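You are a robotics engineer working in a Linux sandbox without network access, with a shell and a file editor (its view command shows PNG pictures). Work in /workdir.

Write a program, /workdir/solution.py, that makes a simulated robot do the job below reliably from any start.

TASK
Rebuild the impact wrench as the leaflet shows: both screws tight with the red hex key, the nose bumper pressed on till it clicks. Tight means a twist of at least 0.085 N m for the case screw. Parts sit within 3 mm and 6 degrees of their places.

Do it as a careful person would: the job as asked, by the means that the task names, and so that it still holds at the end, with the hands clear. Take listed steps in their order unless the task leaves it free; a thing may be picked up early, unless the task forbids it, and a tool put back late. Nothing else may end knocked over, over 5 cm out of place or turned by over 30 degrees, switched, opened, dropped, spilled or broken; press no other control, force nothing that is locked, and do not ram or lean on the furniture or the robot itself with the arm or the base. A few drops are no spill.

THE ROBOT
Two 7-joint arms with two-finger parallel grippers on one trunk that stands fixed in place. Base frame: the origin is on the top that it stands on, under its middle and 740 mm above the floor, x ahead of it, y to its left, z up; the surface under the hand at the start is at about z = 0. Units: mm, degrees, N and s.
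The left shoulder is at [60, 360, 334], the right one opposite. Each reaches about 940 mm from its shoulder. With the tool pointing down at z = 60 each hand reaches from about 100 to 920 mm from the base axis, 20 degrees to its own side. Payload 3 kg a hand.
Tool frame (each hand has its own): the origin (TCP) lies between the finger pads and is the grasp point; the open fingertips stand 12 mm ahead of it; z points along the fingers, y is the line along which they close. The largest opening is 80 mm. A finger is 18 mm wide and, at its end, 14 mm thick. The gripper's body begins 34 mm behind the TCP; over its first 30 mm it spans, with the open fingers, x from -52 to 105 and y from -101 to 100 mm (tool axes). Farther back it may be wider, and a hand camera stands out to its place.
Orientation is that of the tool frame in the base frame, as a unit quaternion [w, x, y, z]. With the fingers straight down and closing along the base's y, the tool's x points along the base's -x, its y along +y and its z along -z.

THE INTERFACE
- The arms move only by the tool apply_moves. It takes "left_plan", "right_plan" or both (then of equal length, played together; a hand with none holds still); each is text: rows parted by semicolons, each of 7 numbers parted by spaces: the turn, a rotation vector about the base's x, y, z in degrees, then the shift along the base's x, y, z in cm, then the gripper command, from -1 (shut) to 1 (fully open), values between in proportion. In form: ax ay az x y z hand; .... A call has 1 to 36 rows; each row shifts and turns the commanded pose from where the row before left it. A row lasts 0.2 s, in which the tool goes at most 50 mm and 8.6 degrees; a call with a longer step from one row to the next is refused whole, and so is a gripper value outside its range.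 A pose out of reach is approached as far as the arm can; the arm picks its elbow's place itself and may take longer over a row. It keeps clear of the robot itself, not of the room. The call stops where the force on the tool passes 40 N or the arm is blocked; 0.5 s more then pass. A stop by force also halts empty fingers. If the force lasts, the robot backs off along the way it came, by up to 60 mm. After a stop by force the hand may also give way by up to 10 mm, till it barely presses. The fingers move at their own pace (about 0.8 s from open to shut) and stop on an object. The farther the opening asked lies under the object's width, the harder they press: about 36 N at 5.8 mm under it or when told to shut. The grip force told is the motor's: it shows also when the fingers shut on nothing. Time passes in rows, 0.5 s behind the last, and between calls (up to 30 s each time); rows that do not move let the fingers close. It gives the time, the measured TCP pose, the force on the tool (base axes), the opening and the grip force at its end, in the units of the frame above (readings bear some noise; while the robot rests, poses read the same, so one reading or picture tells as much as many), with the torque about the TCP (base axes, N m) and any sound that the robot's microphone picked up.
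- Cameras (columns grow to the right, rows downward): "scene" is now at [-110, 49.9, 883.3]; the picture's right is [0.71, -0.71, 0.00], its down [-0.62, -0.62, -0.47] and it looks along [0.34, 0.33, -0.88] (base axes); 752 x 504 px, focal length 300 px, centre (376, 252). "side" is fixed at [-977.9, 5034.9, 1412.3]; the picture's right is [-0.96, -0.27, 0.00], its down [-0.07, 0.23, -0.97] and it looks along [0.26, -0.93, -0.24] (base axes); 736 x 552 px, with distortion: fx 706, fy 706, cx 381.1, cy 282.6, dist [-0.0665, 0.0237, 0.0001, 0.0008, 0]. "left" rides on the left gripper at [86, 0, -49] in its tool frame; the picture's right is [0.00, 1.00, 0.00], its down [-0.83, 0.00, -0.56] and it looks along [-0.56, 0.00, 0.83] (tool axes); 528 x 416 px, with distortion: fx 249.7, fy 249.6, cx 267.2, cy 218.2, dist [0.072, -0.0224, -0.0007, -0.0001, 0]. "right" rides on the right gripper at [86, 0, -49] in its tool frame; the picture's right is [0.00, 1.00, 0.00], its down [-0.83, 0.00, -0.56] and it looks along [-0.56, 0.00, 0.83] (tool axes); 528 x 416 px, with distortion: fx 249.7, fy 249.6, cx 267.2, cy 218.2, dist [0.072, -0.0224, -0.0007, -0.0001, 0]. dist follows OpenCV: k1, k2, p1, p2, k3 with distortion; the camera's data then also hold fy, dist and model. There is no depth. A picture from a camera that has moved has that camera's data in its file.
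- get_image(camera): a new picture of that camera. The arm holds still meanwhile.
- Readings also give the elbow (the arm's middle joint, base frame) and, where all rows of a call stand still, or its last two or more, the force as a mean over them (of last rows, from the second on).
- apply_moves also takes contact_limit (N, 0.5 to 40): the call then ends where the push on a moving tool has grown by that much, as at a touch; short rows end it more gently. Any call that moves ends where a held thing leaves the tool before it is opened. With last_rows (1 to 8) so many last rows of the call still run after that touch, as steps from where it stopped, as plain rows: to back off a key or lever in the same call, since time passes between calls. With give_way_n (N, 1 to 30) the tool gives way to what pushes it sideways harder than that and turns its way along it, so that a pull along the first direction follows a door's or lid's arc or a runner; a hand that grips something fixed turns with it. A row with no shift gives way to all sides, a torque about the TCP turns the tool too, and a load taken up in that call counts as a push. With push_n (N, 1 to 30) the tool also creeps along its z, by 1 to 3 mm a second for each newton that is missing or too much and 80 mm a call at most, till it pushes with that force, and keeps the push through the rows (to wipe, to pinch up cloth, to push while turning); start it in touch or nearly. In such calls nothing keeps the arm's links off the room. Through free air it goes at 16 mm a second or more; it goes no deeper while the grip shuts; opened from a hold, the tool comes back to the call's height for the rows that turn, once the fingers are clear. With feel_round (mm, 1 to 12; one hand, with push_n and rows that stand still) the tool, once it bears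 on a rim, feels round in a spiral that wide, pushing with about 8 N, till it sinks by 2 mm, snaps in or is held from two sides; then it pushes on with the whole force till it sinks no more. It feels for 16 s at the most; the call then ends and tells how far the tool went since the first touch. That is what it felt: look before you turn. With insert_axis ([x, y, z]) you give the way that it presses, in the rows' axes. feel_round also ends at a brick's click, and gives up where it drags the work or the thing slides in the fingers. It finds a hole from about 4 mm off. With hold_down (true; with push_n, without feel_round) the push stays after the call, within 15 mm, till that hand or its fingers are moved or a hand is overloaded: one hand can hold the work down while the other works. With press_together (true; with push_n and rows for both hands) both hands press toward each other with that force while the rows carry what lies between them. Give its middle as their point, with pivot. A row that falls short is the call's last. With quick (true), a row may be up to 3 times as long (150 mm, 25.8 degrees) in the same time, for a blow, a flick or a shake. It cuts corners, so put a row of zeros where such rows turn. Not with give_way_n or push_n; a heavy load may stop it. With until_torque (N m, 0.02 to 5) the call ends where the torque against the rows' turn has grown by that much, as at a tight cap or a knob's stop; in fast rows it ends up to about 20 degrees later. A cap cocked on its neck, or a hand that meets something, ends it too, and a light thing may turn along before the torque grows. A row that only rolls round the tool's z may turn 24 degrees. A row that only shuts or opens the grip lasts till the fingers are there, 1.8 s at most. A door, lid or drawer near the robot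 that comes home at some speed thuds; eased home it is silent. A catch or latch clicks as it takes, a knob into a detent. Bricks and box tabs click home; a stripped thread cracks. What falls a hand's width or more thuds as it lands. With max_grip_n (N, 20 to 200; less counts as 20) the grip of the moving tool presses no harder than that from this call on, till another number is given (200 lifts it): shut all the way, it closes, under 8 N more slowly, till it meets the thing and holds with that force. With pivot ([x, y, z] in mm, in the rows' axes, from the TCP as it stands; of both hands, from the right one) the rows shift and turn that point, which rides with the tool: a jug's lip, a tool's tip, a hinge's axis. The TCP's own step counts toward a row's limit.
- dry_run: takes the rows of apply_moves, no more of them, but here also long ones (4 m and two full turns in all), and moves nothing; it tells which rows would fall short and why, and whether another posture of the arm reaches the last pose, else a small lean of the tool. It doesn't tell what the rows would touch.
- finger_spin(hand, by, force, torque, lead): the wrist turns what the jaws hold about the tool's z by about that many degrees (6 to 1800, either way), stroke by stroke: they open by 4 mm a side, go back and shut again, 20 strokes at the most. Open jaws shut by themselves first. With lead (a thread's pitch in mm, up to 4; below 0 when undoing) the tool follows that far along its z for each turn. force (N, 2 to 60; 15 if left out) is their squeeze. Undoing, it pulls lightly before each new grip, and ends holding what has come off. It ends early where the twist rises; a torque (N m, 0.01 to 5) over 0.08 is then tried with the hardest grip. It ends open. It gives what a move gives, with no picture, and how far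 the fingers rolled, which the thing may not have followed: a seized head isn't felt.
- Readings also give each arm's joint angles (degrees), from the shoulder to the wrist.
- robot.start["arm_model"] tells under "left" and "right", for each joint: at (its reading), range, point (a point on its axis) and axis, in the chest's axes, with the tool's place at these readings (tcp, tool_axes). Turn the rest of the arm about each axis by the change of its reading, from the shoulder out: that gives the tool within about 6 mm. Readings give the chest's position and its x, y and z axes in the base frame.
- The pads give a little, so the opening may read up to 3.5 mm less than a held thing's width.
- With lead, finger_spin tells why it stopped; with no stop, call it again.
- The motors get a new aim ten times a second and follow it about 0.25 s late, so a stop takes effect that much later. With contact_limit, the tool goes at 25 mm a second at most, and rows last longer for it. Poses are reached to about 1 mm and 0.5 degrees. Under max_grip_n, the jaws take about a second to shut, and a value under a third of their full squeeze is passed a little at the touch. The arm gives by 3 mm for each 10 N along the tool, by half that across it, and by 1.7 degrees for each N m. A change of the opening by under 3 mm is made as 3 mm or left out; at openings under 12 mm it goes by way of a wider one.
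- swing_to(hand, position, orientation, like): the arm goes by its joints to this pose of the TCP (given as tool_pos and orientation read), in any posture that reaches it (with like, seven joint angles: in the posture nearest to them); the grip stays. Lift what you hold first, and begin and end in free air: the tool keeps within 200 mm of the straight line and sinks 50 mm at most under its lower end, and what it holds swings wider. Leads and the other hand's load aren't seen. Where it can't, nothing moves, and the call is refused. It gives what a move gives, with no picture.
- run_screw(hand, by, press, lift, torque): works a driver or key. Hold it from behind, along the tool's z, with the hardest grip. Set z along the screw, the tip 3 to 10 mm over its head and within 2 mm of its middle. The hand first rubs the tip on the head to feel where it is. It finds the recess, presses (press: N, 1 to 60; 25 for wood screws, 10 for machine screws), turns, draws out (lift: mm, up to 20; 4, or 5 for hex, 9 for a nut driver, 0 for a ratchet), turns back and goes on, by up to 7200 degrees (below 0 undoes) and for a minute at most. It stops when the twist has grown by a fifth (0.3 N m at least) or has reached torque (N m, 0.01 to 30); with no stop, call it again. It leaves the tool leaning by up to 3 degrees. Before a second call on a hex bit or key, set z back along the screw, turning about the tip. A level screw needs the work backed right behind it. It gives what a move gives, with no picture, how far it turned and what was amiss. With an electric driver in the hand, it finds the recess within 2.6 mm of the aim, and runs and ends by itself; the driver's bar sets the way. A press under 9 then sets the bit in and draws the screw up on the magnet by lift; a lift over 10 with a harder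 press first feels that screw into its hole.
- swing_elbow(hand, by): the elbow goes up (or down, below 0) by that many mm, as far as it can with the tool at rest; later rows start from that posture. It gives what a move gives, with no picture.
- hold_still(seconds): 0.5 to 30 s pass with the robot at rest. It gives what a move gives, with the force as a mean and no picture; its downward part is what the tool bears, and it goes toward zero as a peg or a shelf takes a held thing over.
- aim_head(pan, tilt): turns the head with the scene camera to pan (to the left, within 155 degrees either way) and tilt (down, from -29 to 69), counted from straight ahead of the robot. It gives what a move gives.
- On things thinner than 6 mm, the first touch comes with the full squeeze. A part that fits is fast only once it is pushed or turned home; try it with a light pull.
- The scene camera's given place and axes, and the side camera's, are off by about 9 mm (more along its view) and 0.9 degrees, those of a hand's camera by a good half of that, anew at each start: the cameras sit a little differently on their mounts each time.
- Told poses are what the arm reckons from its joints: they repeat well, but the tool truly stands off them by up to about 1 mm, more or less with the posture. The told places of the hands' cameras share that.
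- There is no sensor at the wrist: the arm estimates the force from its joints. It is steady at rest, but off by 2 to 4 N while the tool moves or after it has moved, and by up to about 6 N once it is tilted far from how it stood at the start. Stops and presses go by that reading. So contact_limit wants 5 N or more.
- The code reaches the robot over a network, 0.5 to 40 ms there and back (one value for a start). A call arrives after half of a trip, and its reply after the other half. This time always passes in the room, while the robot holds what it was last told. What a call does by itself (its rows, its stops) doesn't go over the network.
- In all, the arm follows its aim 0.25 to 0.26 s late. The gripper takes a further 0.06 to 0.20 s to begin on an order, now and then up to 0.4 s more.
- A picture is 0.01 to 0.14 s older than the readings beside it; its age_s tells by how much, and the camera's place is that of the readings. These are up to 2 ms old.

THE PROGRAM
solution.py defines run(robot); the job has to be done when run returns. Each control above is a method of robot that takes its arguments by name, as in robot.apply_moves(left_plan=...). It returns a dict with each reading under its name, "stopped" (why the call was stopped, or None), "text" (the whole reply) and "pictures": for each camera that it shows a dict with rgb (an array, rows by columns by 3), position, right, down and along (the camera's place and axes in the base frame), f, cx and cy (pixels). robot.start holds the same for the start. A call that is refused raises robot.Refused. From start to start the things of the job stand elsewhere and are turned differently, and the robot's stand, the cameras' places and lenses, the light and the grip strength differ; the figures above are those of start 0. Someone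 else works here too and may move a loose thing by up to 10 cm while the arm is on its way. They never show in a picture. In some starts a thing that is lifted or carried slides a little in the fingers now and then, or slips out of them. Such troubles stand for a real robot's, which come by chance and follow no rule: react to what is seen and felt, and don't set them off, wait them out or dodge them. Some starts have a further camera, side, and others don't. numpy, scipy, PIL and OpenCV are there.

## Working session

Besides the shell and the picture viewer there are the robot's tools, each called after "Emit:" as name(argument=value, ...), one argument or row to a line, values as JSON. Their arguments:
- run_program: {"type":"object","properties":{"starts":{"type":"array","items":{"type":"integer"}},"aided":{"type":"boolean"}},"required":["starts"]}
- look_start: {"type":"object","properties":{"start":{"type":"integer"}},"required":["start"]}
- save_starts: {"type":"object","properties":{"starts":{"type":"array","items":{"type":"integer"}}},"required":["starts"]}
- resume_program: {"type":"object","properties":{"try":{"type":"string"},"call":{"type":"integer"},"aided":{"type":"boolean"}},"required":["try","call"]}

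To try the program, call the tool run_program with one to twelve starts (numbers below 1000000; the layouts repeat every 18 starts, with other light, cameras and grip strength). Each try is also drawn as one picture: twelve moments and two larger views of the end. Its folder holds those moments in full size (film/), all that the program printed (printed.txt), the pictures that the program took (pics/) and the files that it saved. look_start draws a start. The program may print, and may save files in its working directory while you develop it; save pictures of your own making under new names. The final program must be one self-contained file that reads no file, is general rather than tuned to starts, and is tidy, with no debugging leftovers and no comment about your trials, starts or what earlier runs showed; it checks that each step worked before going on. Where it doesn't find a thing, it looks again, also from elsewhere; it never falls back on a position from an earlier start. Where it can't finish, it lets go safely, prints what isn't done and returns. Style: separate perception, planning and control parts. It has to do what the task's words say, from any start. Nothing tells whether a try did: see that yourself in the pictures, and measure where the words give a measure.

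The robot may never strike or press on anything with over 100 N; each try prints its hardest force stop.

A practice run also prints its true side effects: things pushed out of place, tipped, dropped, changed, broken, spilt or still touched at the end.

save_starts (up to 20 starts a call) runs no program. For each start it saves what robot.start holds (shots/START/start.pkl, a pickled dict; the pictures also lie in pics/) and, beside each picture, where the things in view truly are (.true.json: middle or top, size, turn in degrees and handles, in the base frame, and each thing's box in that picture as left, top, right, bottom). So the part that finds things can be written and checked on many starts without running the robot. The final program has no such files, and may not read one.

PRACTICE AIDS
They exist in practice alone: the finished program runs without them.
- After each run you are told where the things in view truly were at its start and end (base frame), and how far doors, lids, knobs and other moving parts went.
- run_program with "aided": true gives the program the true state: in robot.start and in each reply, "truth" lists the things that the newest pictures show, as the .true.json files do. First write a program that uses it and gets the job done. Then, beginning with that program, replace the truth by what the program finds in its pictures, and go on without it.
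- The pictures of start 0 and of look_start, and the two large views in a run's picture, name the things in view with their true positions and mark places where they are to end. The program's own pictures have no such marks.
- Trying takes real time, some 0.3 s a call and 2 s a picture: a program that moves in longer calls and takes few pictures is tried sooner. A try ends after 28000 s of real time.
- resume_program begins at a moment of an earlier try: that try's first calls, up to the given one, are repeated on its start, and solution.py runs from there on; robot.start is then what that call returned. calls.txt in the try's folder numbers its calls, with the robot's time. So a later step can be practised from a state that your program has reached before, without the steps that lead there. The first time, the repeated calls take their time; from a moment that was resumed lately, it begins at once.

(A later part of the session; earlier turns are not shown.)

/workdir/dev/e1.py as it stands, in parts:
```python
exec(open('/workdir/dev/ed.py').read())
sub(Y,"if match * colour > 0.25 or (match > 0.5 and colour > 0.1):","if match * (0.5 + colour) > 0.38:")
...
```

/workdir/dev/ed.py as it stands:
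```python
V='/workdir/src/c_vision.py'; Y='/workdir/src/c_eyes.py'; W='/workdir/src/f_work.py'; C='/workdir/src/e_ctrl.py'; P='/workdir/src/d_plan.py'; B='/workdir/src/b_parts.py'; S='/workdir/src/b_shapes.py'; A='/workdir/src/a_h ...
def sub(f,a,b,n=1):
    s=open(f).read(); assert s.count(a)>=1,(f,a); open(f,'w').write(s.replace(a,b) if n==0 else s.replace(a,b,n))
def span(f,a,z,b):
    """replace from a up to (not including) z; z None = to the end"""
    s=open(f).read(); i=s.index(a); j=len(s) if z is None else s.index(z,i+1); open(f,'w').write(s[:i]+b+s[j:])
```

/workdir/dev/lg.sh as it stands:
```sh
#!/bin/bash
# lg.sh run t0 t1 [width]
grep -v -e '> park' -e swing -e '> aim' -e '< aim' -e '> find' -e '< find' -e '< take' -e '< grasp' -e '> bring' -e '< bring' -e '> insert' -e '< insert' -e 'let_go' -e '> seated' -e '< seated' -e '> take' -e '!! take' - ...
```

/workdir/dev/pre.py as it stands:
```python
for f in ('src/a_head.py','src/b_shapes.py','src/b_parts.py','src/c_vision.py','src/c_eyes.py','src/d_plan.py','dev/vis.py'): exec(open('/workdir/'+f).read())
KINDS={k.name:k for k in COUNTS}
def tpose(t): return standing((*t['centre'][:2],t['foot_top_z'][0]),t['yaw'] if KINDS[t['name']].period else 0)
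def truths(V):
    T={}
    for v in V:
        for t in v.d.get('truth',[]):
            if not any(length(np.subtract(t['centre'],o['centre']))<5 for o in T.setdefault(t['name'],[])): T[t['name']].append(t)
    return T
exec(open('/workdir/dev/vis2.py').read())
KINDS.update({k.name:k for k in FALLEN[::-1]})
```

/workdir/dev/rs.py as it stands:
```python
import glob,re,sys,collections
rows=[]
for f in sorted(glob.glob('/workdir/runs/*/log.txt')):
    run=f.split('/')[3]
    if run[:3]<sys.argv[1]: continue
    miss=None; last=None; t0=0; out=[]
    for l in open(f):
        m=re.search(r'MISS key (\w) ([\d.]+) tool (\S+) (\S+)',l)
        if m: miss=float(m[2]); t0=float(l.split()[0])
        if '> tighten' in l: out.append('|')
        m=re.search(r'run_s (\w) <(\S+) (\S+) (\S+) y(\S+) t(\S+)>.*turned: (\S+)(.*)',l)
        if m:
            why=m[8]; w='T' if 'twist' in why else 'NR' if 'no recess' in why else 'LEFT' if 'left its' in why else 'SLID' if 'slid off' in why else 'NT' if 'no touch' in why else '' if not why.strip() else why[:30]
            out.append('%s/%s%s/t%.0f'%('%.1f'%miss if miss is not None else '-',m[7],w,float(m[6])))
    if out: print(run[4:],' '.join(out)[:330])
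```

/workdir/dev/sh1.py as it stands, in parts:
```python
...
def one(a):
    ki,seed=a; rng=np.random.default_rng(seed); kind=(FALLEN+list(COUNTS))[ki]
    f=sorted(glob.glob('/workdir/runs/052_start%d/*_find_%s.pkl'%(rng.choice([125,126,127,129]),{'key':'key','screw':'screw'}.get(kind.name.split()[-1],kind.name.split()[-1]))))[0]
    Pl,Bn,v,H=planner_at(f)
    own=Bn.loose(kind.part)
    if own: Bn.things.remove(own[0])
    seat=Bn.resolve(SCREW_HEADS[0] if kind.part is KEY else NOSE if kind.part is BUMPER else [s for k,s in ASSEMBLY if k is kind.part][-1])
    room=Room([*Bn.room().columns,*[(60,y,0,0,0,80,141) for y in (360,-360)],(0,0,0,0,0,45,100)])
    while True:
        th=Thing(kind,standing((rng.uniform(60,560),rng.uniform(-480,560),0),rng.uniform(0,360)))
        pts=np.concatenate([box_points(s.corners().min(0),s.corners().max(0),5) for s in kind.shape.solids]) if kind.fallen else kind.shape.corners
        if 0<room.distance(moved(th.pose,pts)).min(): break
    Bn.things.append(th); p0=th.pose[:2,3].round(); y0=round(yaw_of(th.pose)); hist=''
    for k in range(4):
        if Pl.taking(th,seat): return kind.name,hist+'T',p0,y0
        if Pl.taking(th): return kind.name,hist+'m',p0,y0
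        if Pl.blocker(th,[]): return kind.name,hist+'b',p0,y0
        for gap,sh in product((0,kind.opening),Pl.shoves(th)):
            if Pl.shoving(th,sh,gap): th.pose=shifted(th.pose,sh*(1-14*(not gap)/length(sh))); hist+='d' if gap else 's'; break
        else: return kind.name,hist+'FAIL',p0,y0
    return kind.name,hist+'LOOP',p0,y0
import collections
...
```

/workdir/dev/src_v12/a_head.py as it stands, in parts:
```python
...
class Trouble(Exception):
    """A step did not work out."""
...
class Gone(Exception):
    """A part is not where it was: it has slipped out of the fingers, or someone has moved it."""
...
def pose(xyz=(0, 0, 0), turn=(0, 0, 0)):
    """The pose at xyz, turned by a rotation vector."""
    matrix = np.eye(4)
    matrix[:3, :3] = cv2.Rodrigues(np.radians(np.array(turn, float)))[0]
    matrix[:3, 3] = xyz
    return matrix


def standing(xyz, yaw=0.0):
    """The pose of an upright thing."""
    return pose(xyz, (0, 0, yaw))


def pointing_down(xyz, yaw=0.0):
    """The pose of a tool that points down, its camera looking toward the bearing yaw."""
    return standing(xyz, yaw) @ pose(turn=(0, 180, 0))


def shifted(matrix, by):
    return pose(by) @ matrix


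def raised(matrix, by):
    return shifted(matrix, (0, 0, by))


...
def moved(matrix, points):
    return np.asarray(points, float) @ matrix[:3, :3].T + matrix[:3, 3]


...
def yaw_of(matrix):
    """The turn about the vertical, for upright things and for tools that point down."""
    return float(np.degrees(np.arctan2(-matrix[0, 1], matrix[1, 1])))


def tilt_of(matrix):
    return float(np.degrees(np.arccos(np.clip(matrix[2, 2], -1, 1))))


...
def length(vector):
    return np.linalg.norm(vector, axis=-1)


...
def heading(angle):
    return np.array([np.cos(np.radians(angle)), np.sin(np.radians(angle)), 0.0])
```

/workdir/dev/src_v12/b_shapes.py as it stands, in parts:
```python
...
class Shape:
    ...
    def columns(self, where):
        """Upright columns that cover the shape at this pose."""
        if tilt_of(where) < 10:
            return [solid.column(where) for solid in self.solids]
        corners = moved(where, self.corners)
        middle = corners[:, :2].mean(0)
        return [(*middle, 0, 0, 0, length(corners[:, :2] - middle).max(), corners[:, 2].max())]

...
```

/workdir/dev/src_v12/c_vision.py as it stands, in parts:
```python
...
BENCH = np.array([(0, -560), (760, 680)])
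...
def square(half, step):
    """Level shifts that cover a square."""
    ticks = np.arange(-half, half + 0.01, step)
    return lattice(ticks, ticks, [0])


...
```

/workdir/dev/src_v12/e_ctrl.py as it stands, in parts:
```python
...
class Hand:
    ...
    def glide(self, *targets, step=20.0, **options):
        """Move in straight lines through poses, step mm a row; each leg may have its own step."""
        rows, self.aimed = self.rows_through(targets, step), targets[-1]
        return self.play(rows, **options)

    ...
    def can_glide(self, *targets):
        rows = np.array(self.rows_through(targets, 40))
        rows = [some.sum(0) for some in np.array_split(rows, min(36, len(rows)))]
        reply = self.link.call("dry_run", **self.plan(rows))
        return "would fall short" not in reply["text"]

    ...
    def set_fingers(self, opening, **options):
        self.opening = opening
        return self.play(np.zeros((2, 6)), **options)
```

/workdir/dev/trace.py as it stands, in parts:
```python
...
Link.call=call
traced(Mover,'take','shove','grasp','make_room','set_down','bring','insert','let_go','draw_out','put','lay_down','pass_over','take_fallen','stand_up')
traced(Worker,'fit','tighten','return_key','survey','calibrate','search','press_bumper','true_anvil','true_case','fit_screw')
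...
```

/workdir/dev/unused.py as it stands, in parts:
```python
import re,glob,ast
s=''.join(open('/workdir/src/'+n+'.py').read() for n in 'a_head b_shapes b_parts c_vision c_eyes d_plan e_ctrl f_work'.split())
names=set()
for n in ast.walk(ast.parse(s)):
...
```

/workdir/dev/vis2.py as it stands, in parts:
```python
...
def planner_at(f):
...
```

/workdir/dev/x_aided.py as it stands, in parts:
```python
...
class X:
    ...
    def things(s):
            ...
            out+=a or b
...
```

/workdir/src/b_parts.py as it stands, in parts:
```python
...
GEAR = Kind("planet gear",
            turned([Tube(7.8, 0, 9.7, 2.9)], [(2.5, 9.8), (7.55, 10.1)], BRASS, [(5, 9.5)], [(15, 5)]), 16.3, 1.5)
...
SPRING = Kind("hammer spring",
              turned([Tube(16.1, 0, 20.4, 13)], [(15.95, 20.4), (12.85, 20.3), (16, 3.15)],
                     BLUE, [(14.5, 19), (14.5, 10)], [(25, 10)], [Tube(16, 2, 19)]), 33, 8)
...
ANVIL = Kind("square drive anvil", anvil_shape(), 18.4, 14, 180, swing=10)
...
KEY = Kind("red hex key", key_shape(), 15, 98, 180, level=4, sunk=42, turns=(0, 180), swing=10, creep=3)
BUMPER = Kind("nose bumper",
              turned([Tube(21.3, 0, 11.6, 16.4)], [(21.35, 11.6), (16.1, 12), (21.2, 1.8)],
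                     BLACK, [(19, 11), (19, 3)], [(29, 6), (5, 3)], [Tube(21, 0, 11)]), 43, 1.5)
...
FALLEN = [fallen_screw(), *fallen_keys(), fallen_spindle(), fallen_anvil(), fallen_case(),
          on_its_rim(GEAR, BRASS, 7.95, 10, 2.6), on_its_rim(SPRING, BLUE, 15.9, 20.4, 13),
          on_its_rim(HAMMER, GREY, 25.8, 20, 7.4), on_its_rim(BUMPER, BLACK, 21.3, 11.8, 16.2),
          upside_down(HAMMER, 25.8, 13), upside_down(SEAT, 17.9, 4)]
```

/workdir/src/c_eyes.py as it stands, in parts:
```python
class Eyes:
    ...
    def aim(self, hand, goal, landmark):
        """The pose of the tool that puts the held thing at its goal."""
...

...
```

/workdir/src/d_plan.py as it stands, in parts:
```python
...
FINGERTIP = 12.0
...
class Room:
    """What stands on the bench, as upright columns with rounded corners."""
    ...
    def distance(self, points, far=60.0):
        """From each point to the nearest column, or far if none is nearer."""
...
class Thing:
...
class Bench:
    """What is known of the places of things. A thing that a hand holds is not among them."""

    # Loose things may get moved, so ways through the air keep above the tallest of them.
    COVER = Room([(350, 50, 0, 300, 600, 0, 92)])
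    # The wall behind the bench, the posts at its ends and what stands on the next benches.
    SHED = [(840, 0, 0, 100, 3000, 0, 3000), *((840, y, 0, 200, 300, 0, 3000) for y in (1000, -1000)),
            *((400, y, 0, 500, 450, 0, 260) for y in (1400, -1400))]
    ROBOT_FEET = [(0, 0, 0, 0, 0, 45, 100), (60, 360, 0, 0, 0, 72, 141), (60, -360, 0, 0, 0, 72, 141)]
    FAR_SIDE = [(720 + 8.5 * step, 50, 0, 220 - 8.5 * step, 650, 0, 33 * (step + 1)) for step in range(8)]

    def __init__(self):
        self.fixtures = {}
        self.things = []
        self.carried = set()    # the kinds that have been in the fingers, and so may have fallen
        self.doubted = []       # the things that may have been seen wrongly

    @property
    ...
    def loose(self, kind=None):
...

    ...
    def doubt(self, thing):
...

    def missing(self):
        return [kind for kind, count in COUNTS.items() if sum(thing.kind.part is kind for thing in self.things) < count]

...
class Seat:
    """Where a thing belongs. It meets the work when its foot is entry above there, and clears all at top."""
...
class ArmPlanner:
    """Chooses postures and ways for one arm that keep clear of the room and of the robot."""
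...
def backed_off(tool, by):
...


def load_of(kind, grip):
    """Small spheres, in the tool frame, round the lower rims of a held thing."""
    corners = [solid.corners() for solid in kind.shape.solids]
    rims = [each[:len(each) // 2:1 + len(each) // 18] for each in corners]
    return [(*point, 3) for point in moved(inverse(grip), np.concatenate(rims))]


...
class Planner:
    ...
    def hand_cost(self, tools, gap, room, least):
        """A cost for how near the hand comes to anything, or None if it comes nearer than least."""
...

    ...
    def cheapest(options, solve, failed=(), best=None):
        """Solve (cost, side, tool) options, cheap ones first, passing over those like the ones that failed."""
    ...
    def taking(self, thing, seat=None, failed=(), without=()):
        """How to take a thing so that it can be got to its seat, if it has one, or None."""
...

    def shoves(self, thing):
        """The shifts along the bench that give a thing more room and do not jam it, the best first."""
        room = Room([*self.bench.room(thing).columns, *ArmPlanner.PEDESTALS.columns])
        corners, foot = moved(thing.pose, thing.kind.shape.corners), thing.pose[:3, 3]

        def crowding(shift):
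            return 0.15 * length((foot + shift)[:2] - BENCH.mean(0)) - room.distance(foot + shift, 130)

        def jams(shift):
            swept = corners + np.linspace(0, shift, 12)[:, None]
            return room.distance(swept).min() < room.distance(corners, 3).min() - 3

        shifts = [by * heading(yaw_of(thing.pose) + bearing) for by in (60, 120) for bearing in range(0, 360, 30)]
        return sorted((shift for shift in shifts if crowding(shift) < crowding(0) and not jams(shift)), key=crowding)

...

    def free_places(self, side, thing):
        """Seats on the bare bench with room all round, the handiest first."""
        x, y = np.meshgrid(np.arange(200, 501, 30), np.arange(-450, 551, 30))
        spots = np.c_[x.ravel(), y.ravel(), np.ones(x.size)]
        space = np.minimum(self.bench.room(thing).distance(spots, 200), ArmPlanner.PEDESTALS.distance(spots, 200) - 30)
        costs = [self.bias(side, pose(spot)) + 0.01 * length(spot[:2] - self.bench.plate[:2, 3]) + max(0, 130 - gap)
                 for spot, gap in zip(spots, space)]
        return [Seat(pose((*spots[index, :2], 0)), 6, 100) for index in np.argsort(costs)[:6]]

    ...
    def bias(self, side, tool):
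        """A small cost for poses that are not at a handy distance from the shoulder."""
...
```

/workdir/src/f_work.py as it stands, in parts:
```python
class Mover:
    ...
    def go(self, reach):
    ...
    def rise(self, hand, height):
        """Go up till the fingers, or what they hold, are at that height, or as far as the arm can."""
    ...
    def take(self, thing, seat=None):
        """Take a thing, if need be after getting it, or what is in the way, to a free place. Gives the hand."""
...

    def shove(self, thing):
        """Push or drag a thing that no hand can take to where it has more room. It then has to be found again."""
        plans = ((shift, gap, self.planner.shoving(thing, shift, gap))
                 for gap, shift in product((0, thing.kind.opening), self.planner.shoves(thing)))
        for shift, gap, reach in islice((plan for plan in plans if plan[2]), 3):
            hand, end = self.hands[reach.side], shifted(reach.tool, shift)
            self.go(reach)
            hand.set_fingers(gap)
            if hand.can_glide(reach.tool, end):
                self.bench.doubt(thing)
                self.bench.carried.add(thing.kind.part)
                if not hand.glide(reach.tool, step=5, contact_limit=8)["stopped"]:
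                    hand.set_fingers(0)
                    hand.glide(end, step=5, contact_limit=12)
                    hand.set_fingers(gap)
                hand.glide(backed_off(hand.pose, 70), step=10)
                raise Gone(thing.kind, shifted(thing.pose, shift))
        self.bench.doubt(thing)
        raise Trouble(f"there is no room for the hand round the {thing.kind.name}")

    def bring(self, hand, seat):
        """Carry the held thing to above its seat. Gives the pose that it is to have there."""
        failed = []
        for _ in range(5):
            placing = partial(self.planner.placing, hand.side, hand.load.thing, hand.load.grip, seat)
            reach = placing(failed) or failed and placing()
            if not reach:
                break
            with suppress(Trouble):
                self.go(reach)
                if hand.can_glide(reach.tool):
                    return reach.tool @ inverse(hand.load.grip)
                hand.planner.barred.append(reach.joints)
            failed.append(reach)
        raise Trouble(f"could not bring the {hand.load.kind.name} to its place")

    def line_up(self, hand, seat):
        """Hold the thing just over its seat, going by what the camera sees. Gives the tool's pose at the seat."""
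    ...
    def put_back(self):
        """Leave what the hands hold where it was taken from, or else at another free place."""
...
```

View /tmp/o.png

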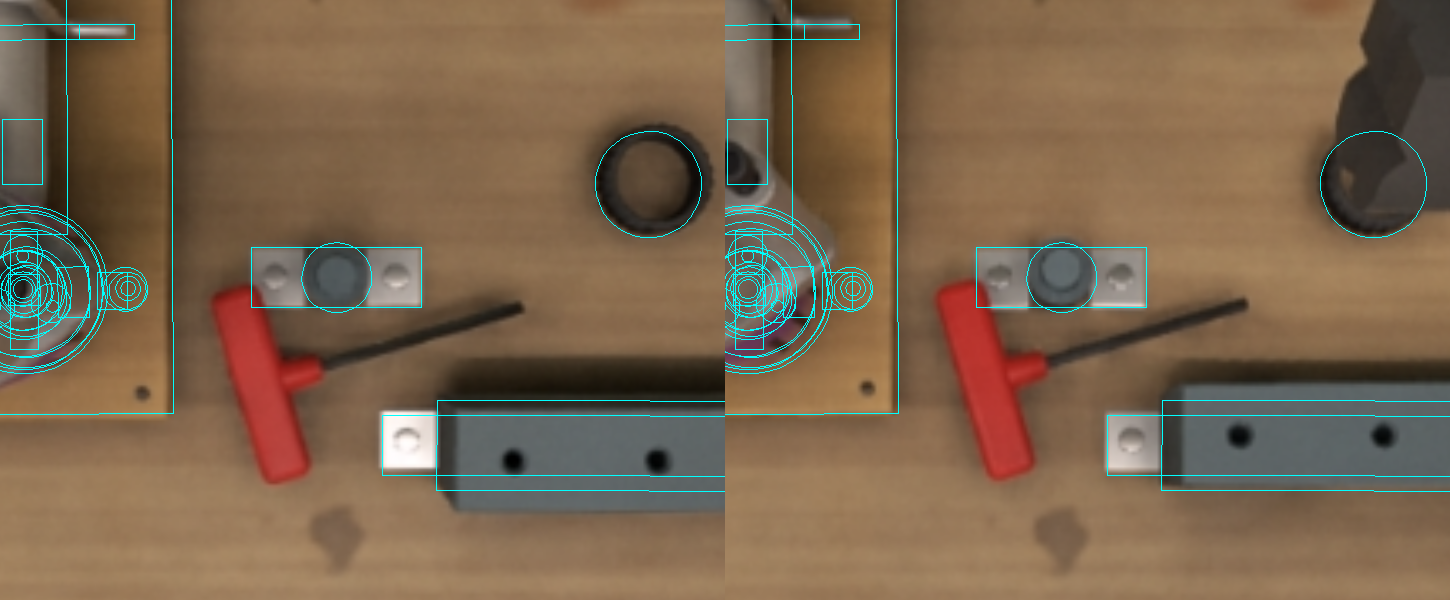

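```bash
cd /workdir && cat > dev/final.sh <<'E'
#!/bin/bash
cd /workdir; cat src/{a_head,b_shapes,b_parts,c_vision,c_eyes,d_plan,e_ctrl,f_work}.py > solution.py; python3 -c "import ast;ast.parse(open('solution.py').read())"; python3 dev/unused.py; sync
E
bash dev/final.sh; grep -c "JOLT\|STATE\|pickle" solution.py; cp -r src dev/src_v13
```

```text
['__post_init__'] 2607 []
0
```

Emit:
run_program(
  starts=[148],
)

```text
start 148: the program ran to its end; ended at 1385 s after 728 calls; force stops 0; side effects: none; picture: runs/060_start148/film.png
truly, at the start (base frame, mm): planet gear middle [342.0, -67.0, 5.0], turned -78.0 degrees; planet gear middle [267.0, 423.0, 5.0], turned 43.0 degrees; planet gear middle [375.0, 253.0, 5.0], turned -38.0 degrees; ring gear spindle middle [180.0, 171.0, 34.0], turned 32.0 degrees; spring seat middle [395.0, 355.0, 6.0], turned 111.0 degrees; hammer spring middle [207.0, 336.0, 11.0], turned 138.0 degrees; striking hammer middle [295.0, 260.0, 13.0], turned -58.0 degrees; square drive anvil middle [457.0, 284.0, 25.0], turned 91.0 degrees; thrust washer middle [290.0, -25.0, 14.0], turned -90.0 degrees; hammer case middle [404.0, -173.0, 46.0], turned -146.0 degrees; case screw middle [225.0, -85.0, 40.0], turned -90.0 degrees; nose bumper middle [416.0, -25.0, 6.0], turned -149.0 degrees; leaflet middle [609.0, 131.0, 133.0], turned -89.0 degrees; red hex key middle [225.0, -210.0, 62.0], turned 0.0 degrees
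truly, at the end (base frame, mm): planet gear middle [278.0, 112.0, 75.0], turned -108.0 degrees; planet gear middle [278.0, 89.0, 75.0], turned -91.0 degrees; planet gear middle [298.0, 100.0, 75.0], turned -67.0 degrees; ring gear spindle middle [285.0, 99.0, 104.0], turned -73.0 degrees; spring seat middle [285.0, 100.0, 93.0], turned 52.0 degrees; hammer spring middle [157.0, 338.0, 11.0], turned 23.0 degrees; striking hammer middle [295.0, 260.0, 13.0], turned -58.0 degrees; square drive anvil middle [457.0, 284.0, 25.0], turned 91.0 degrees; thrust washer middle [290.0, -25.0, 14.0], turned -90.0 degrees; hammer case middle [404.0, -173.0, 46.0], turned -146.0 degrees; case screw middle [225.0, -85.0, 40.0], turned -90.0 degrees; case screw middle [225.0, -135.0, 40.0], turned -90.0 degrees; nose bumper middle [416.0, -25.0, 6.0], turned -149.0 degrees
Stopped because there is no room for the hand round the hammer spring. Not done: fit a hammer spring; fit a striking hammer; fit a square drive anvil; fit a thrust washer; fit a hammer case; fit a case screw; fit a case screw; tighten a case screw; tighten a case screw; put the key back; press the nose bumper on; check the anvil.
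```

```bash
cd /workdir; ls runs/060_start148 | head; ls runs/060_start148/pics | wc -l; grep -n -i "left the\|thud\|stopp" runs/060_start148/calls.txt | head; ls runs/060_start148/pics | sed -n 60,110p | tr '\n' ' '; sed -n 165,215p runs/060_start148/calls.txt | tr '\n' ';'
```

```text
calls.txt
film
film.png
pics
printed.txt
solution.py
452
114_left.png 127_left.json 127_left.png 129_left.json 129_left.png 137_left.json 137_left.png 147_right.json 147_right.png 149_right.json 149_right.png 163_right.json 163_right.png 166_right.json 166_right.png 173_right.json 173_right.png 177_right.json 177_right.png 179_right.json 179_right.png 192_right.json 192_right.png 194_right.json 194_right.png 202_right.json 202_right.png 207_right.json 207_right.png 209_right.json 209_right.png 223_right.json 223_right.png 224_left.json 224_left.png 233_left.json 233_left.png 236_left.json 236_left.png 239_left.json 239_left.png 241_left.json 241_left.png 243_left.json 243_left.png 245_left.json 245_left.png 254_right.json 254_right.png 256_right.json 256_right.png 165 240.4 s dry_run;166 240.4 s get_image;167 241.4 s apply_moves;168 241.4 s get_image;169 242.2 s apply_moves;170 248.9 s apply_moves;171 250.0 s apply_moves;172 250.9 s apply_moves;173 250.9 s dry_run;174 252.0 s apply_moves;175 252.0 s get_image;176 255.4 s swing_to;177 258.6 s swing_to;178 259.4 s swing_to;179 260.5 s apply_moves;180 260.5 s get_image;181 262.9 s apply_moves;182 262.9 s get_image;183 262.9 s dry_run;184 265.2 s apply_moves;185 266.5 s apply_moves;186 267.2 s apply_moves;187 267.2 s dry_run;188 268.9 s apply_moves;189 269.0 s dry_run;190 270.3 s apply_moves;191 271.8 s apply_moves;192 274.1 s swing_to;193 276.1 s swing_to;194 277.4 s apply_moves;195 277.4 s get_image;196 287.7 s get_image;197 288.6 s swing_to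;198 290.2 s swing_to;199 292.3 s swing_to;200 293.9 s swing_to;201 295.4 s swing_to;202 297.6 s swing_to;203 299.6 s swing_to;204 299.6 s get_image;205 304.6 s swing_to;206 304.6 s get_image;207 307.1 s swing_to;208 308.6 s apply_moves;209 308.6 s get_image;210 311.1 s swing_to;211 311.1 s get_image;212 314.1 s swing_to;213 314.1 s get_image;214 317.0 s swing_to;215 317.0 s get_image;
```

View /workdir/runs/060_start148/film.png

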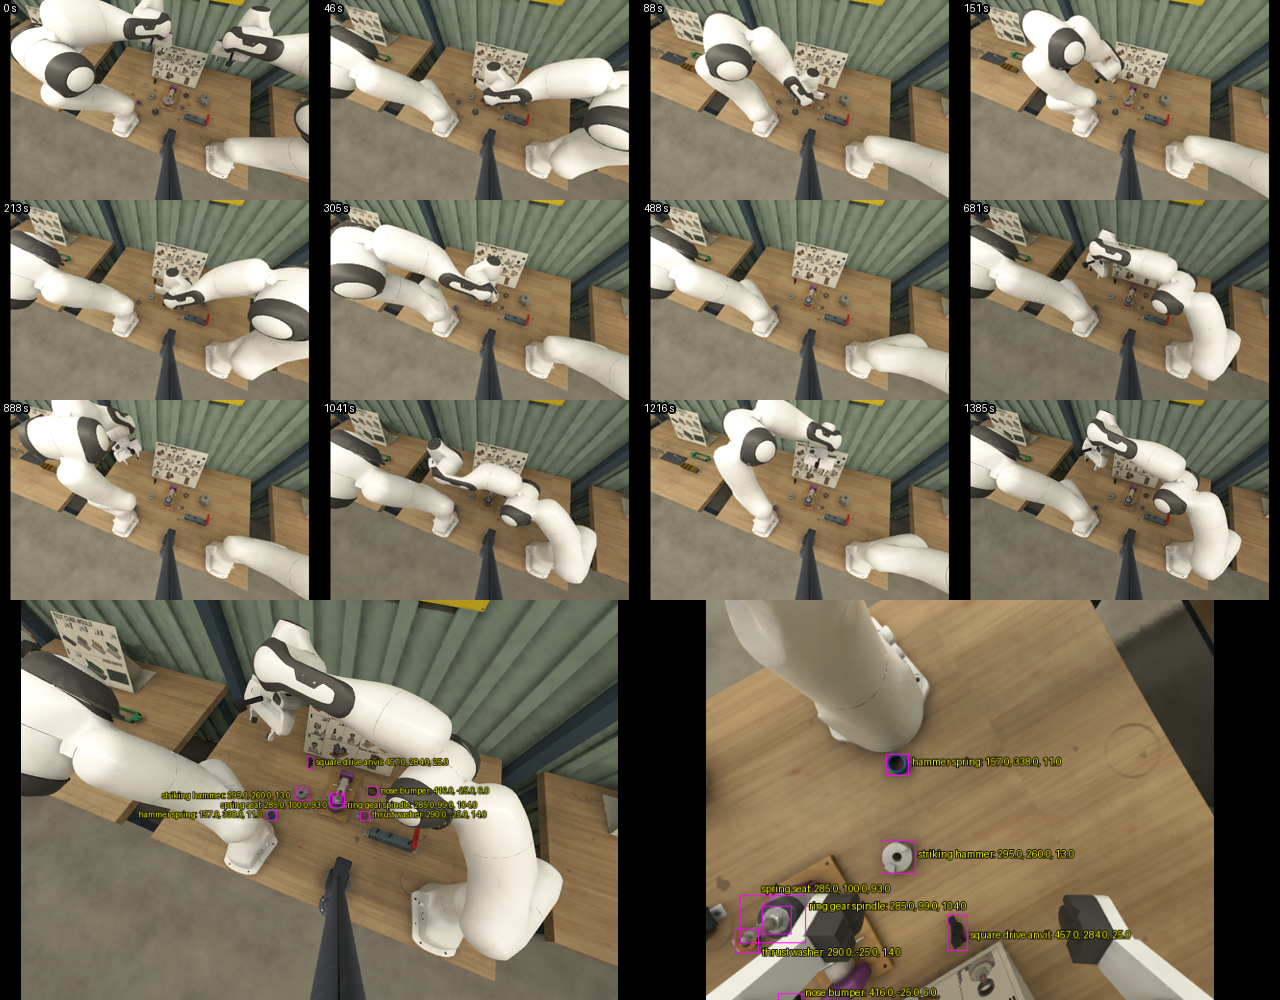

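```bash
cd /workdir && python3 - <<'E'
exec(open('/workdir/dev/ed.py').read())
sub(P,'''    ROBOT_FEET = [(0, 0, 0, 0, 0, 45, 100), (60, 360, 0, 0, 0, 72, 141), (60, -360, 0, 0, 0, 72, 141)]
''','''    ROBOT_FEET = [(0, 0, 0, 0, 0, 45, 100), *((60, y, 0, 0, 0, 72, 141) for y in (360, -360)),
                  *((-8, y, 0, 60, 68, 25, 25) for y in (360, -360))]
''')
span(P,'''    def shoves(self, thing):''','''    def free_places(self, side, thing):''','''    def shoves(self, thing, lift=0):
        """The shifts along the bench that give a thing more room and do not jam it, the best first."""
        room = Room([*self.bench.room(thing).columns, *ArmPlanner.PEDESTALS.columns])
        corners, foot = thing.kind.shape.corners, thing.pose[:3, 3]

        def crowding(shift):
            return 0.15 * length((foot + shift)[:2] - BENCH.mean(0)) - room.distance(foot + shift, 130)

        def jams(shift):
            swept = np.array([moved(where, corners) for where in stroke(thing.pose, shift, lift)])
            return room.distance(swept).min() < room.distance(moved(thing.pose, corners), 3).min() - 3

        shifts = [by * heading(yaw_of(thing.pose) + bearing) for by in (60, 120) for bearing in range(0, 360, 30)]
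        return sorted((shift for shift in shifts if crowding(shift) < crowding(0) and not jams(shift)), key=crowding)

    def shoving(self, thing, shift, lift):
        """How to move a thing by a shift, or None: with the shut fingers behind it, or lifting it by its front end."""
        room, others, way, options = self.bench.room(), self.bench.room(thing), shift / length(shift), []
        body, gap = Room(thing.kind.shape.columns(thing.pose)), thing.kind.opening if lift else 0
        middle = thing.pose[:3, 3] + (0, 0, max(1.5, thing.kind.height - 35))
        if lift:
            layers = [middle + square(120, 2) + (0, 0, up) for up in (0, 4.5)]
            insides = [layer[body.distance(layer + (0, 0, 3)) < -1] for layer in layers]
            spots = [max(inside, key=way.dot) - by * way for inside in insides if len(inside) for by in (8, 0)]
        else:
            line = middle - np.arange(120)[:, None] * way
            spots = [line[np.argmax(body.distance(line) > 26)]]
        for (rank, spot), yaw, lean in product(enumerate(spots), range(0, 360, 15), (0, 14, 27, -20, -40)):
            tips = pointing_down(spot + (0, 0, 9 * abs(heading(lean)[1])), yaw) @ pose(turn=(0, -lean, 0))
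            tool = backed_off(tips, FINGERTIP)
            start = self.hand_cost([backed_off(tool, by) for by in (0, 35, 70)], gap, room, 3)
            slide = None if start is None else self.hand_cost(stroke(tool, shift, lift), gap, others, 3)
            if slide is not None:
                cost = slide + abs(lean) / 2 + 25 * (rank % 2)
                options += [(cost + self.bias(side, tool), side, tool) for side in self.hands]

        def solve(side, tool):
            return self.reach(side, tool, [backed_off(tool, by) for by in (120, 80)], room, [shifted(tool, shift)])

        return self.cheapest(options, solve)

    def raking(self, thing, shift):
        """A seat for the key with its tip behind a thing, its handle leaning to where there is most room, or None."""
        body = Room(thing.kind.shape.columns(thing.pose))
        room = Room([*self.bench.room(thing).columns, *Bench.ROBOT_FEET])
        tips = thing.pose[:3, 3] + (0, 0, 4.5) - np.arange(120)[:, None] * shift / length(shift)
        leans = [pose(turn=32 * heading(bearing)) for bearing in range(0, 360, 30)]
        for lean in sorted(leans, key=lambda lean: -room.distance(tips[0] + KEY.height * lean[:3, 2], 200))[:4]:
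            shafts = tips[:, None] + np.arange(0, KEY.floor, 5)[:, None] * lean[:3, 2]
            shaft = shafts[np.argmax(body.distance(shafts).min(1) > 6.5)]
            if room.distance(shaft).min() > 5:
                return Seat(shifted(lean, shaft[0]), 25, 70)
        return None

''')
sub(P,'''def load_of(kind, grip):''','''def stroke(start, shift, lift):
    """Poses on the way from one, up by lift, along by a shift and down again."""
    return [shifted(raised(start, lift), by) for by in np.linspace(0, shift, 10)] + [shifted(start, shift)]


def load_of(kind, grip):''')
span(W,'''    def shove(self, thing):''','''    def bring(self, hand, seat):''','''    def shove(self, thing):
        """Push or lift a thing that no hand can take to where it has more room. It then has to be found again."""
        plans = ((shift, lift, self.planner.shoving(thing, shift, lift))
                 for lift in ((0, 60) if thing.kind.fallen else (0,)) for shift in self.planner.shoves(thing, lift))
        for shift, lift, reach in islice((plan for plan in plans if plan[2]), 3):
            hand, way = self.hands[reach.side], stroke(reach.tool, shift, lift)
            gap = thing.kind.opening if lift else 0
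            self.go(reach)
            hand.set_fingers(gap)
            if hand.can_glide(reach.tool, *way):
                self.bench.disturb(thing)
                if not hand.glide(reach.tool, step=5, contact_limit=8)["stopped"]:
                    hand.set_fingers(0)
                    hand.glide(*way, step=5, contact_limit=12)
                    hand.set_fingers(gap)
                hand.glide(backed_off(hand.pose, 70), step=10)
                raise Gone(thing.kind, shifted(thing.pose, shift))
        self.rake(thing)

    def rake(self, thing):
        """Slide a thing out of a corner that is too tight for the fingers, with the tip of the key."""
        keys = [key for key in self.bench.loose(KEY) if key is not thing and key.kind is KEY]
        for key, shift in product(keys, self.planner.shoves(thing)):
            seat = self.planner.raking(thing, shift)
            if seat and self.planner.taking(key, seat):
                hand = self.take(key, seat)
                tool = self.eyes.aim(hand, self.bring(hand, seat), None)
                self.bench.disturb(thing)
                if not hand.glide(raised(tool, seat.entry), tool, step=(5, 2.5), contact_limit=6)["stopped"]:
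                    hand.glide(shifted(tool, shift), step=4, contact_limit=10)
                self.rise(hand, 120)
                self.put_back()
                raise Gone(thing.kind, shifted(thing.pose, shift / 2))
        self.bench.doubt(thing)
        raise Trouble(f"there is no room for the hand round the {thing.kind.name}")

''')
sub(P,'''    def missing(self):''','''    def disturb(self, thing):
        """Forget where a thing is, as it is about to be pushed."""
        self.things = [other for other in self.things if other is not thing]
        self.doubted.append(thing)
        self.carried.add(thing.kind.part)

    def missing(self):''')
sub(T,"'take','shove',","'take','shove','rake',")
s=open('dev/sh1.py').read()
a=s.index("        for gap,sh in product"); z=s.index("    return kind.name,hist+'LOOP'")
s=s[:a]+'''        for lift,sh in ((l,x) for l in ((0,60) if kind.fallen else (0,)) for x in Pl.shoves(th,l)):
            if Pl.shoving(th,sh,lift): th.pose=shifted(th.pose,sh*(1-14*(not lift)/length(sh))); hist+='l' if lift else 's'; break
        else:
            for key,sh in product([k for k in Bn.loose(KEY) if k.kind is KEY and k is not th],Pl.shoves(th)):
                st=Pl.raking(th,sh)
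                if st and Pl.taking(key,st): th.pose=shifted(th.pose,sh*min(1,50/length(sh))); hist+='r'; break
            else: return kind.name,hist+'FAIL',p0,y0
'''+s[z:]
open('dev/sh1.py','w').write(s)
E
python3 dev/unused.py; cat > dev/t64.py <<'E'
exec(open('/workdir/dev/pre.py').read())
def show(Pl,th,lifts):
    for lift in lifts:
        n=0
        for sh in Pl.shoves(th,lift):
            t=time.time(); r=Pl.shoving(th,sh,lift)
            if r: print(' ',lift,sh.round(),(r.side,r.tool[:3,3].round(),round(yaw_of(r.tool)),round(180-tilt_of(r.tool)),round(r.cost)),'%.1fs'%(time.time()-t)); n+=1
            if n==2: break
def rake(Pl,th):
    key=Pl.bench.loose(KEY)[0]
    for sh in Pl.shoves(th):
        t=time.time(); st=Pl.raking(th,sh); r=st and Pl.taking(key,st)
        print('  rake',sh.round(),st and (st.pose[:3,3].round(),st.pose[:3,2].round(2)),r and (r.side,round(r.cost)),'%.1fs'%(time.time()-t))
        if r: break
Pl,Bn,v,H=planner_at('runs/055_start135/0253_search.pkl')
kind=[k for k in FALLEN if k.part is ANVIL][0]
th=Thing(kind,standing((116.8,273.2,0),-155.6)); Bn.things=[t for t in Bn.things if t.kind.part is not ANVIL]+[th]
print('anvil'); show(Pl,th,(60,)); rake(Pl,th)
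for kind,p in ((SPRING,(157,338)),(GEAR,(135,320)),(GEAR,(141,-360)),(BUMPER,(95,262))):
    Bn.things.remove(th); th=Thing(kind,standing((*p,0))); Bn.things.append(th); print(kind.name,p); rake(Pl,th)
Pl,Bn,v,H=planner_at('runs/059_start144/0533_search.pkl')
th=Thing(FALLEN[1],standing((258.8,15.8,0),107)); Bn.things.append(th); print('key'); show(Pl,th,(0,60))
E
python3 dev/t64.py
```

```text
['__post_init__'] 2648 []
anvil
  60 [ 98. -70.   0.] ('right', array([152., 260.,  21.]), 150, 27, 51) 1.6s
  60 [  50. -109.    0.] ('right', array([150., 258.,  21.]), 150, 27, 52) 1.7s
  rake [ 98. -70.   0.] (array([ 94., 289.,   4.]), array([ 0.46, -0.26,  0.85])) ('right', 107) 1.3s
hammer spring (157, 338)
  rake [104. -60.   0.] None None 0.0s
  rake [120.   0.   0.] None None 0.0s
  rake [  60. -104.    0.] (array([144., 361.,   4.]), array([ 0.53, -0.  ,  0.85])) ('right', 110) 3.0s
planet gear (135, 320)
  rake [104. -60.   0.] None None 0.0s
  rake [  60. -104.    0.] None None 0.0s
  rake [120.   0.   0.] None None 0.0s
  rake [  -0. -120.    0.] (array([135., 336.,   4.]), array([ 0.46, -0.26,  0.85])) ('right', 100) 1.3s
planet gear (141, -360)
  rake [  0. 120.   0.] (array([ 141., -378.,    4.]), array([0.26, 0.46, 0.85])) ('right', 112) 1.2s
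nose bumper (95, 262)
  rake [  60. -104.    0.] None None 0.0s
  rake [  -0. -120.    0.] None None 0.0s
  rake [104. -60.   0.] None None 0.0s
  rake [ -60. -104.    0.] (array([110., 288.,   4.]), array([ 0.26, -0.46,  0.85])) ('right', 107) 1.6s
key
  60 [117. -27.   0.] ('left', array([282., -46.,  16.]), -30, 20, 39) 2.9s
  60 [-88.  82.   0.] ('left', array([217.,  44.,  18.]), 15, 0, 28) 4.8s
```

```bash
cd /workdir && bash dev/lg.sh 059_start141 395 900 175 | grep -v "^[0-9]* #[0-9]* [lr] .*gap [0-9.]* $" | grep -v "WAY\|LEVEL\|follow\|true_case" | head -100; python3 dev/rs.py 059 | tail -12 | cut -c1-260
```

```text
396 M hammer case m0.58 [0.1 0.3 0 0 0 0 ] 
399 #294 l <154.3 -111.6 93 y-125.1 t0.4> F [0.8 -0.7 0.6] gap 47.5 {cl: 8} 
406 grip m0.71 [0.4 -0.2 -0.5 -0.1 -0.1 0.3] 
406 M fixture m0.74 [0.3 0.8 0 0 0 0.5] <285 -99.4 70 y0.5 t0>
408 grip m0.72 [0.4 -0.2 -0.5 -0.1 -0.2 0.3] 
408 M fixture m0.72 [0.4 0.9 0 0 0 0.5] <285.1 -99.3 70 y0.5 t0>
416 #307 l <284.1 -100.9 192.9 y-104.5 t0.2> F [0.8 -0.7 -0.8] gap 31.7 {cl: 6} 
420 #308 l <284.4 -100.9 162.8 y-104.4 t0.4> F [0.9 -1.2 -1.3] gap 31.7 {cl: 6} T
423 M hammer case m0.67 [-0.4 0.1 0.6 0 0 0.2] 
423 > fit_screw seat<41 0 5.5 y0 t0>
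428 JOLT (0, 0, 0) -9
432 #318 l <285.4 -99.8 162 y179.9 t0.4> F [0.8 -0.4 1.4] gap 52.6 {cl: 8} 
440 M hammer case m0.72 [-0.1 -0.2 0.8 0 0 -8.8] 
444 #329 l <284.8 -100.1 162.3 y-180 t0.3> F [0.2 -0.6 1.5] gap 51.8 {cl: 8} 
452 M hammer case m0.74 [-0.2 0.3 0.8 0 0 8.3] 
452 > grasp screw<224.5 -284.8 4 y0 t0> Reach(left <226.6 -282.7 79 y-135 t0> hover72 c26 q[72 32 3 101 -2 47 -58.])
457 M case screw m0.70 [0.4 -0.5 0 0 0 0 ] 
458 M case screw m0.72 [-0.3 -0.1 0 0 0 0 ] 
460 #344 l <226.5 -283 78.8 y-135 t0.4> F [0.4 0 1.8] gap 25.6 {cl: 8} 
468 grip m0.69 [-0.1 0 0 0 -0.5 0 ] 
468 M hammer case m0.64 [0 -0.1 -0.2 0 0 0.1] 
471 grip m0.70 [0 0 -0.1 0.1 -0.3 0 ] 
471 M hammer case m0.69 [0.1 -0.3 0.3 0 0 0.2] 
478 #357 l <284.2 -56.2 148 y-89.8 t0.2> F [0.9 -0.2 1.4] gap 8.6 {cl: 6} 
486 M hammer case m0.70 [0.1 0 0.6 0 0 -0.1] 
486 M case screw m0.76 [0 0.2 0 -0.1 -0.2 0 ] 
486 > fit_screw seat<-41 0 5.5 y0 t0>
489 JOLT (41, 0, 0) -4.5
493 #370 l <284.6 -100.2 162 y-180 t0.3> F [1 -0.9 1.4] gap 51.5 {cl: 8} 
498 > grasp screw<224.6 -334.8 4 y0 t0> Reach(left <228.5 -330.1 81.4 y-130 t20> hover72 c76 q[67 34 6 101 23 36 -76.])
506 M case screw m0.55 [-0.2 -0.6 0 0 0 0 ] 
511 M case screw m0.75 [-0.2 -0.3 0 0 0 0 ] 
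512 M case screw m0.76 [-0.1 -0.7 0 0 0 0 ] 
515 #386 l <227.8 -331.9 81.2 y-129.9 t20> F [0.7 -1.3 1.3] gap 25.9 {cl: 8} 
524 grip m0.77 [0 0.4 0 -0.1 0.1 0 ] 
524 M hammer case m0.58 [-1.8 0 0 0 0 -4.7] 
526 grip m0.68 [0 0.4 -0.1 -0.1 0 0 ] 
526 M hammer case m0.47 [-1.9 0.1 0.4 0 0 0.6] 
529 #399 l <283.4 -147.1 207.1 y90.4 t20> F [-0.1 -0.3 0.2] gap 8.6 {cl: 6} T
531 #400 l <283.5 -147.4 207.1 y90.4 t19.8> F [-0.7 0 8.3] gap 8.6 {push: 7} 
531 grip m0.70 [0 0.3 -0.1 -0.1 -0.1 0 ] 
548 #402 l <286.2 -147.9 203.6 y89.4 t20> F [1 0.8 9.8] gap 8.6 {push: 10, feel: 3} went: [2.7, -0.5, -3.3]
548 grip m0.46 [0.1 0.8 0.1 -0.9 0.1 0 ] 
548 > draw_out left seat<284.4 -140.9 75.5 y90 t0>
552 REGRIP m0.84 [-1.7 0.2 -3 -1.8 0.3 -0.1] 
555 grip m0.78 [0 0 0 0.1 -0.1 0 ] 
555 M hammer case m0.60 [-1.9 0 0.1 0 0 -4.4] 
557 grip m0.67 [0.1 0.1 0 0.1 -0.2 0 ] 
557 M hammer case m0.48 [-2 0 0.4 0 0 -0.7] 
560 #422 l <281.2 -148.9 203.6 y89 t20.2> F [0.5 -0.5 1.1] gap 8.6 {cl: 6} T
561 #423 l <281.5 -149.1 203.6 y89.5 t20.2> F [-0.2 -0.3 7.2] gap 8.6 {push: 7} 
561 grip m0.66 [0.1 0.1 0 0.1 -0.2 0 ] 
578 #425 l <284.2 -149.1 203.6 y88.6 t20.2> F [-1.8 -0.2 6.4] gap 8.6 {push: 10, feel: 3} went: [2.7, -0.1, -0.4]
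578 grip m0.67 [0 0.3 -0.5 -0.3 -0.2 0 ] 
578 > draw_out left seat<284.4 -140.9 75.5 y90 t0>
582 REGRIP m0.80 [-0.1 0.1 -0.4 -0.4 -0.8 0.1] 
584 grip m0.76 [0 0 0 0.1 0.1 0 ] 
584 M hammer case m0.60 [-1.7 0 0.2 0 0 -4.1] 
586 grip m0.65 [0 0 -0.1 0.1 -0.1 0 ] 
586 M hammer case m0.48 [-1.9 0 0.7 0 0 0.4] 
589 #445 l <282.9 -148.6 203.5 y90.5 t19.5> F [0.8 -0.7 0.8] gap 8.6 {cl: 6} T
591 #446 l <283 -149.4 203.5 y90.5 t19.6> F [0.4 -0.1 7.3] gap 8.6 {push: 7} 
591 grip m0.64 [0 0 -0.1 0.1 -0.2 0 ] 
607 #448 l <285.6 -149 202.7 y89.7 t19.2> F [-0.5 -0.1 6.7] gap 8.6 {push: 10, feel: 3} went: [2.5, 0.6, -1]
607 grip m0.58 [0 0.3 0 -0.4 -0.3 0 ] 
607 > draw_out left seat<284.4 -140.9 75.5 y90 t0>
611 REGRIP m0.81 [2.3 0 -1.5 -0.6 -2.3 0 ] 
611 !! insert Trouble('the case screw does not go in')
611 > put left seat<223.4 -335.3 4 y0 t0>
611 !! bring Trouble('could not bring the case screw to its place')
611 !! insert Trouble('could not bring the case screw to its place')
611 !! put Trouble('could not bring the case screw to its place')
611 > set_down left None
611 > put left seat<223.4 -285.3 4 y0 t0>
619 grip m0.83 [-0.1 -0.1 0 0 -0.1 0 ] 
619 M fixture m0.68 [1.4 -0.4 -0.7 0 0 0.4] <224.9 -410.7 -0.7 y0.4 t0>
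621 grip m0.81 [-0.1 -0.1 0.1 0 -0.1 0 ] 
621 M fixture m0.65 [0.8 0.2 0.5 0 0 0.4] <224.3 -410.2 0.5 y0.4 t0>
628 #468 l <227.6 -282.6 76.8 y-129.5 t17.6> F [0.7 -2.2 7.4] gap 8.6 {cl: 6} 
631 M case screw m0.73 [-0.5 2.1 0 0 0 0 ] 
631 > fit_screw seat<-41 0 5.5 y0 t0>
635 M hammer case m0.71 [-1.9 -0.4 0.7 0 0 -4.2] 
639 #479 l <282.7 -100.2 161.9 y180 t0.1> F [0.6 -0.5 1.9] gap 51.5 {cl: 8} 
645 M hammer case m0.70 [2.1 0.1 0.8 0 0 3.9] 
645 > grasp screw<223.7 -284.9 4 y0.5 t0> Reach(left <225.8 -282.7 79 y-134.5 t0> hover72 c34 q[74 32 2 101 -2 47 -58.])
651 M case screw m0.70 [0.2 0.5 0 0 0 0 ] 
652 M case screw m0.72 [-0.1 -0.4 0 0 0 0 ] 
655 #494 l <226.1 -282.4 79.4 y-134.5 t0.3> F [1.2 -0.8 1.7] gap 25.6 {cl: 8} 
665 grip m0.71 [0 0.3 0.1 -0.2 0 0 ] 
665 M hammer case m0.63 [-0.3 0.2 -0.5 0 0 0.1] 
668 grip m0.70 [0 0.3 0.1 -0.2 -0.2 0 ] 
668 M hammer case m0.64 [-0.1 -0.2 0.2 0 0 0 ] 
676 #507 l <284.5 -144.3 148.2 y89.7 t0.4> F [1.3 -1 1.7] gap 8.6 {cl: 6} 
683 M hammer case m0.69 [-0.1 -0.1 0.8 0 0 0.1] 
683 M case screw m0.69 [0.1 0.1 0 0 -0.1 0 ] 
683 > tighten seat<41 0 71 y0 t0>
683 > make_room key<225.8 -409 4 y-0.2 t0> seat<284.7 -59.3 141 y89.8 t0> []
683 > grasp key<225.8 -409 4 y-0.2 t0> Reach(right <232.5 -409 116.8 y-0.2 t45> hover72 c103 q[-6 -8 -2 156 -6 77 -4.])
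695 M red hex key m0.85 [-1.6 -1.2 0 0 0 0.2] 
697 M red hex key m0.77 [0.9 0.1 0 0 0 0.1] 
start141 | -/307.0 | stopped: the work gives way/t1 -/0.0NR/t1 -/0.0NR/t1 -/0.0NR/t1 -/0.0NR/t1 -/0.0NR/t1 -/0.0SLID/t2 -/0.0NR/t2 | -/0.0NR/t1 -/251.0/t3 -/111.0/t4 -/0.0NR/t2 -/372.0/t2 -/0.0NR/t2 -/524.0/t1 -/20.0T/t4 -/0.0T/t3 | -/357.0 | stopped: the work
start144 | | | | | | | | | | | | | | | |
```

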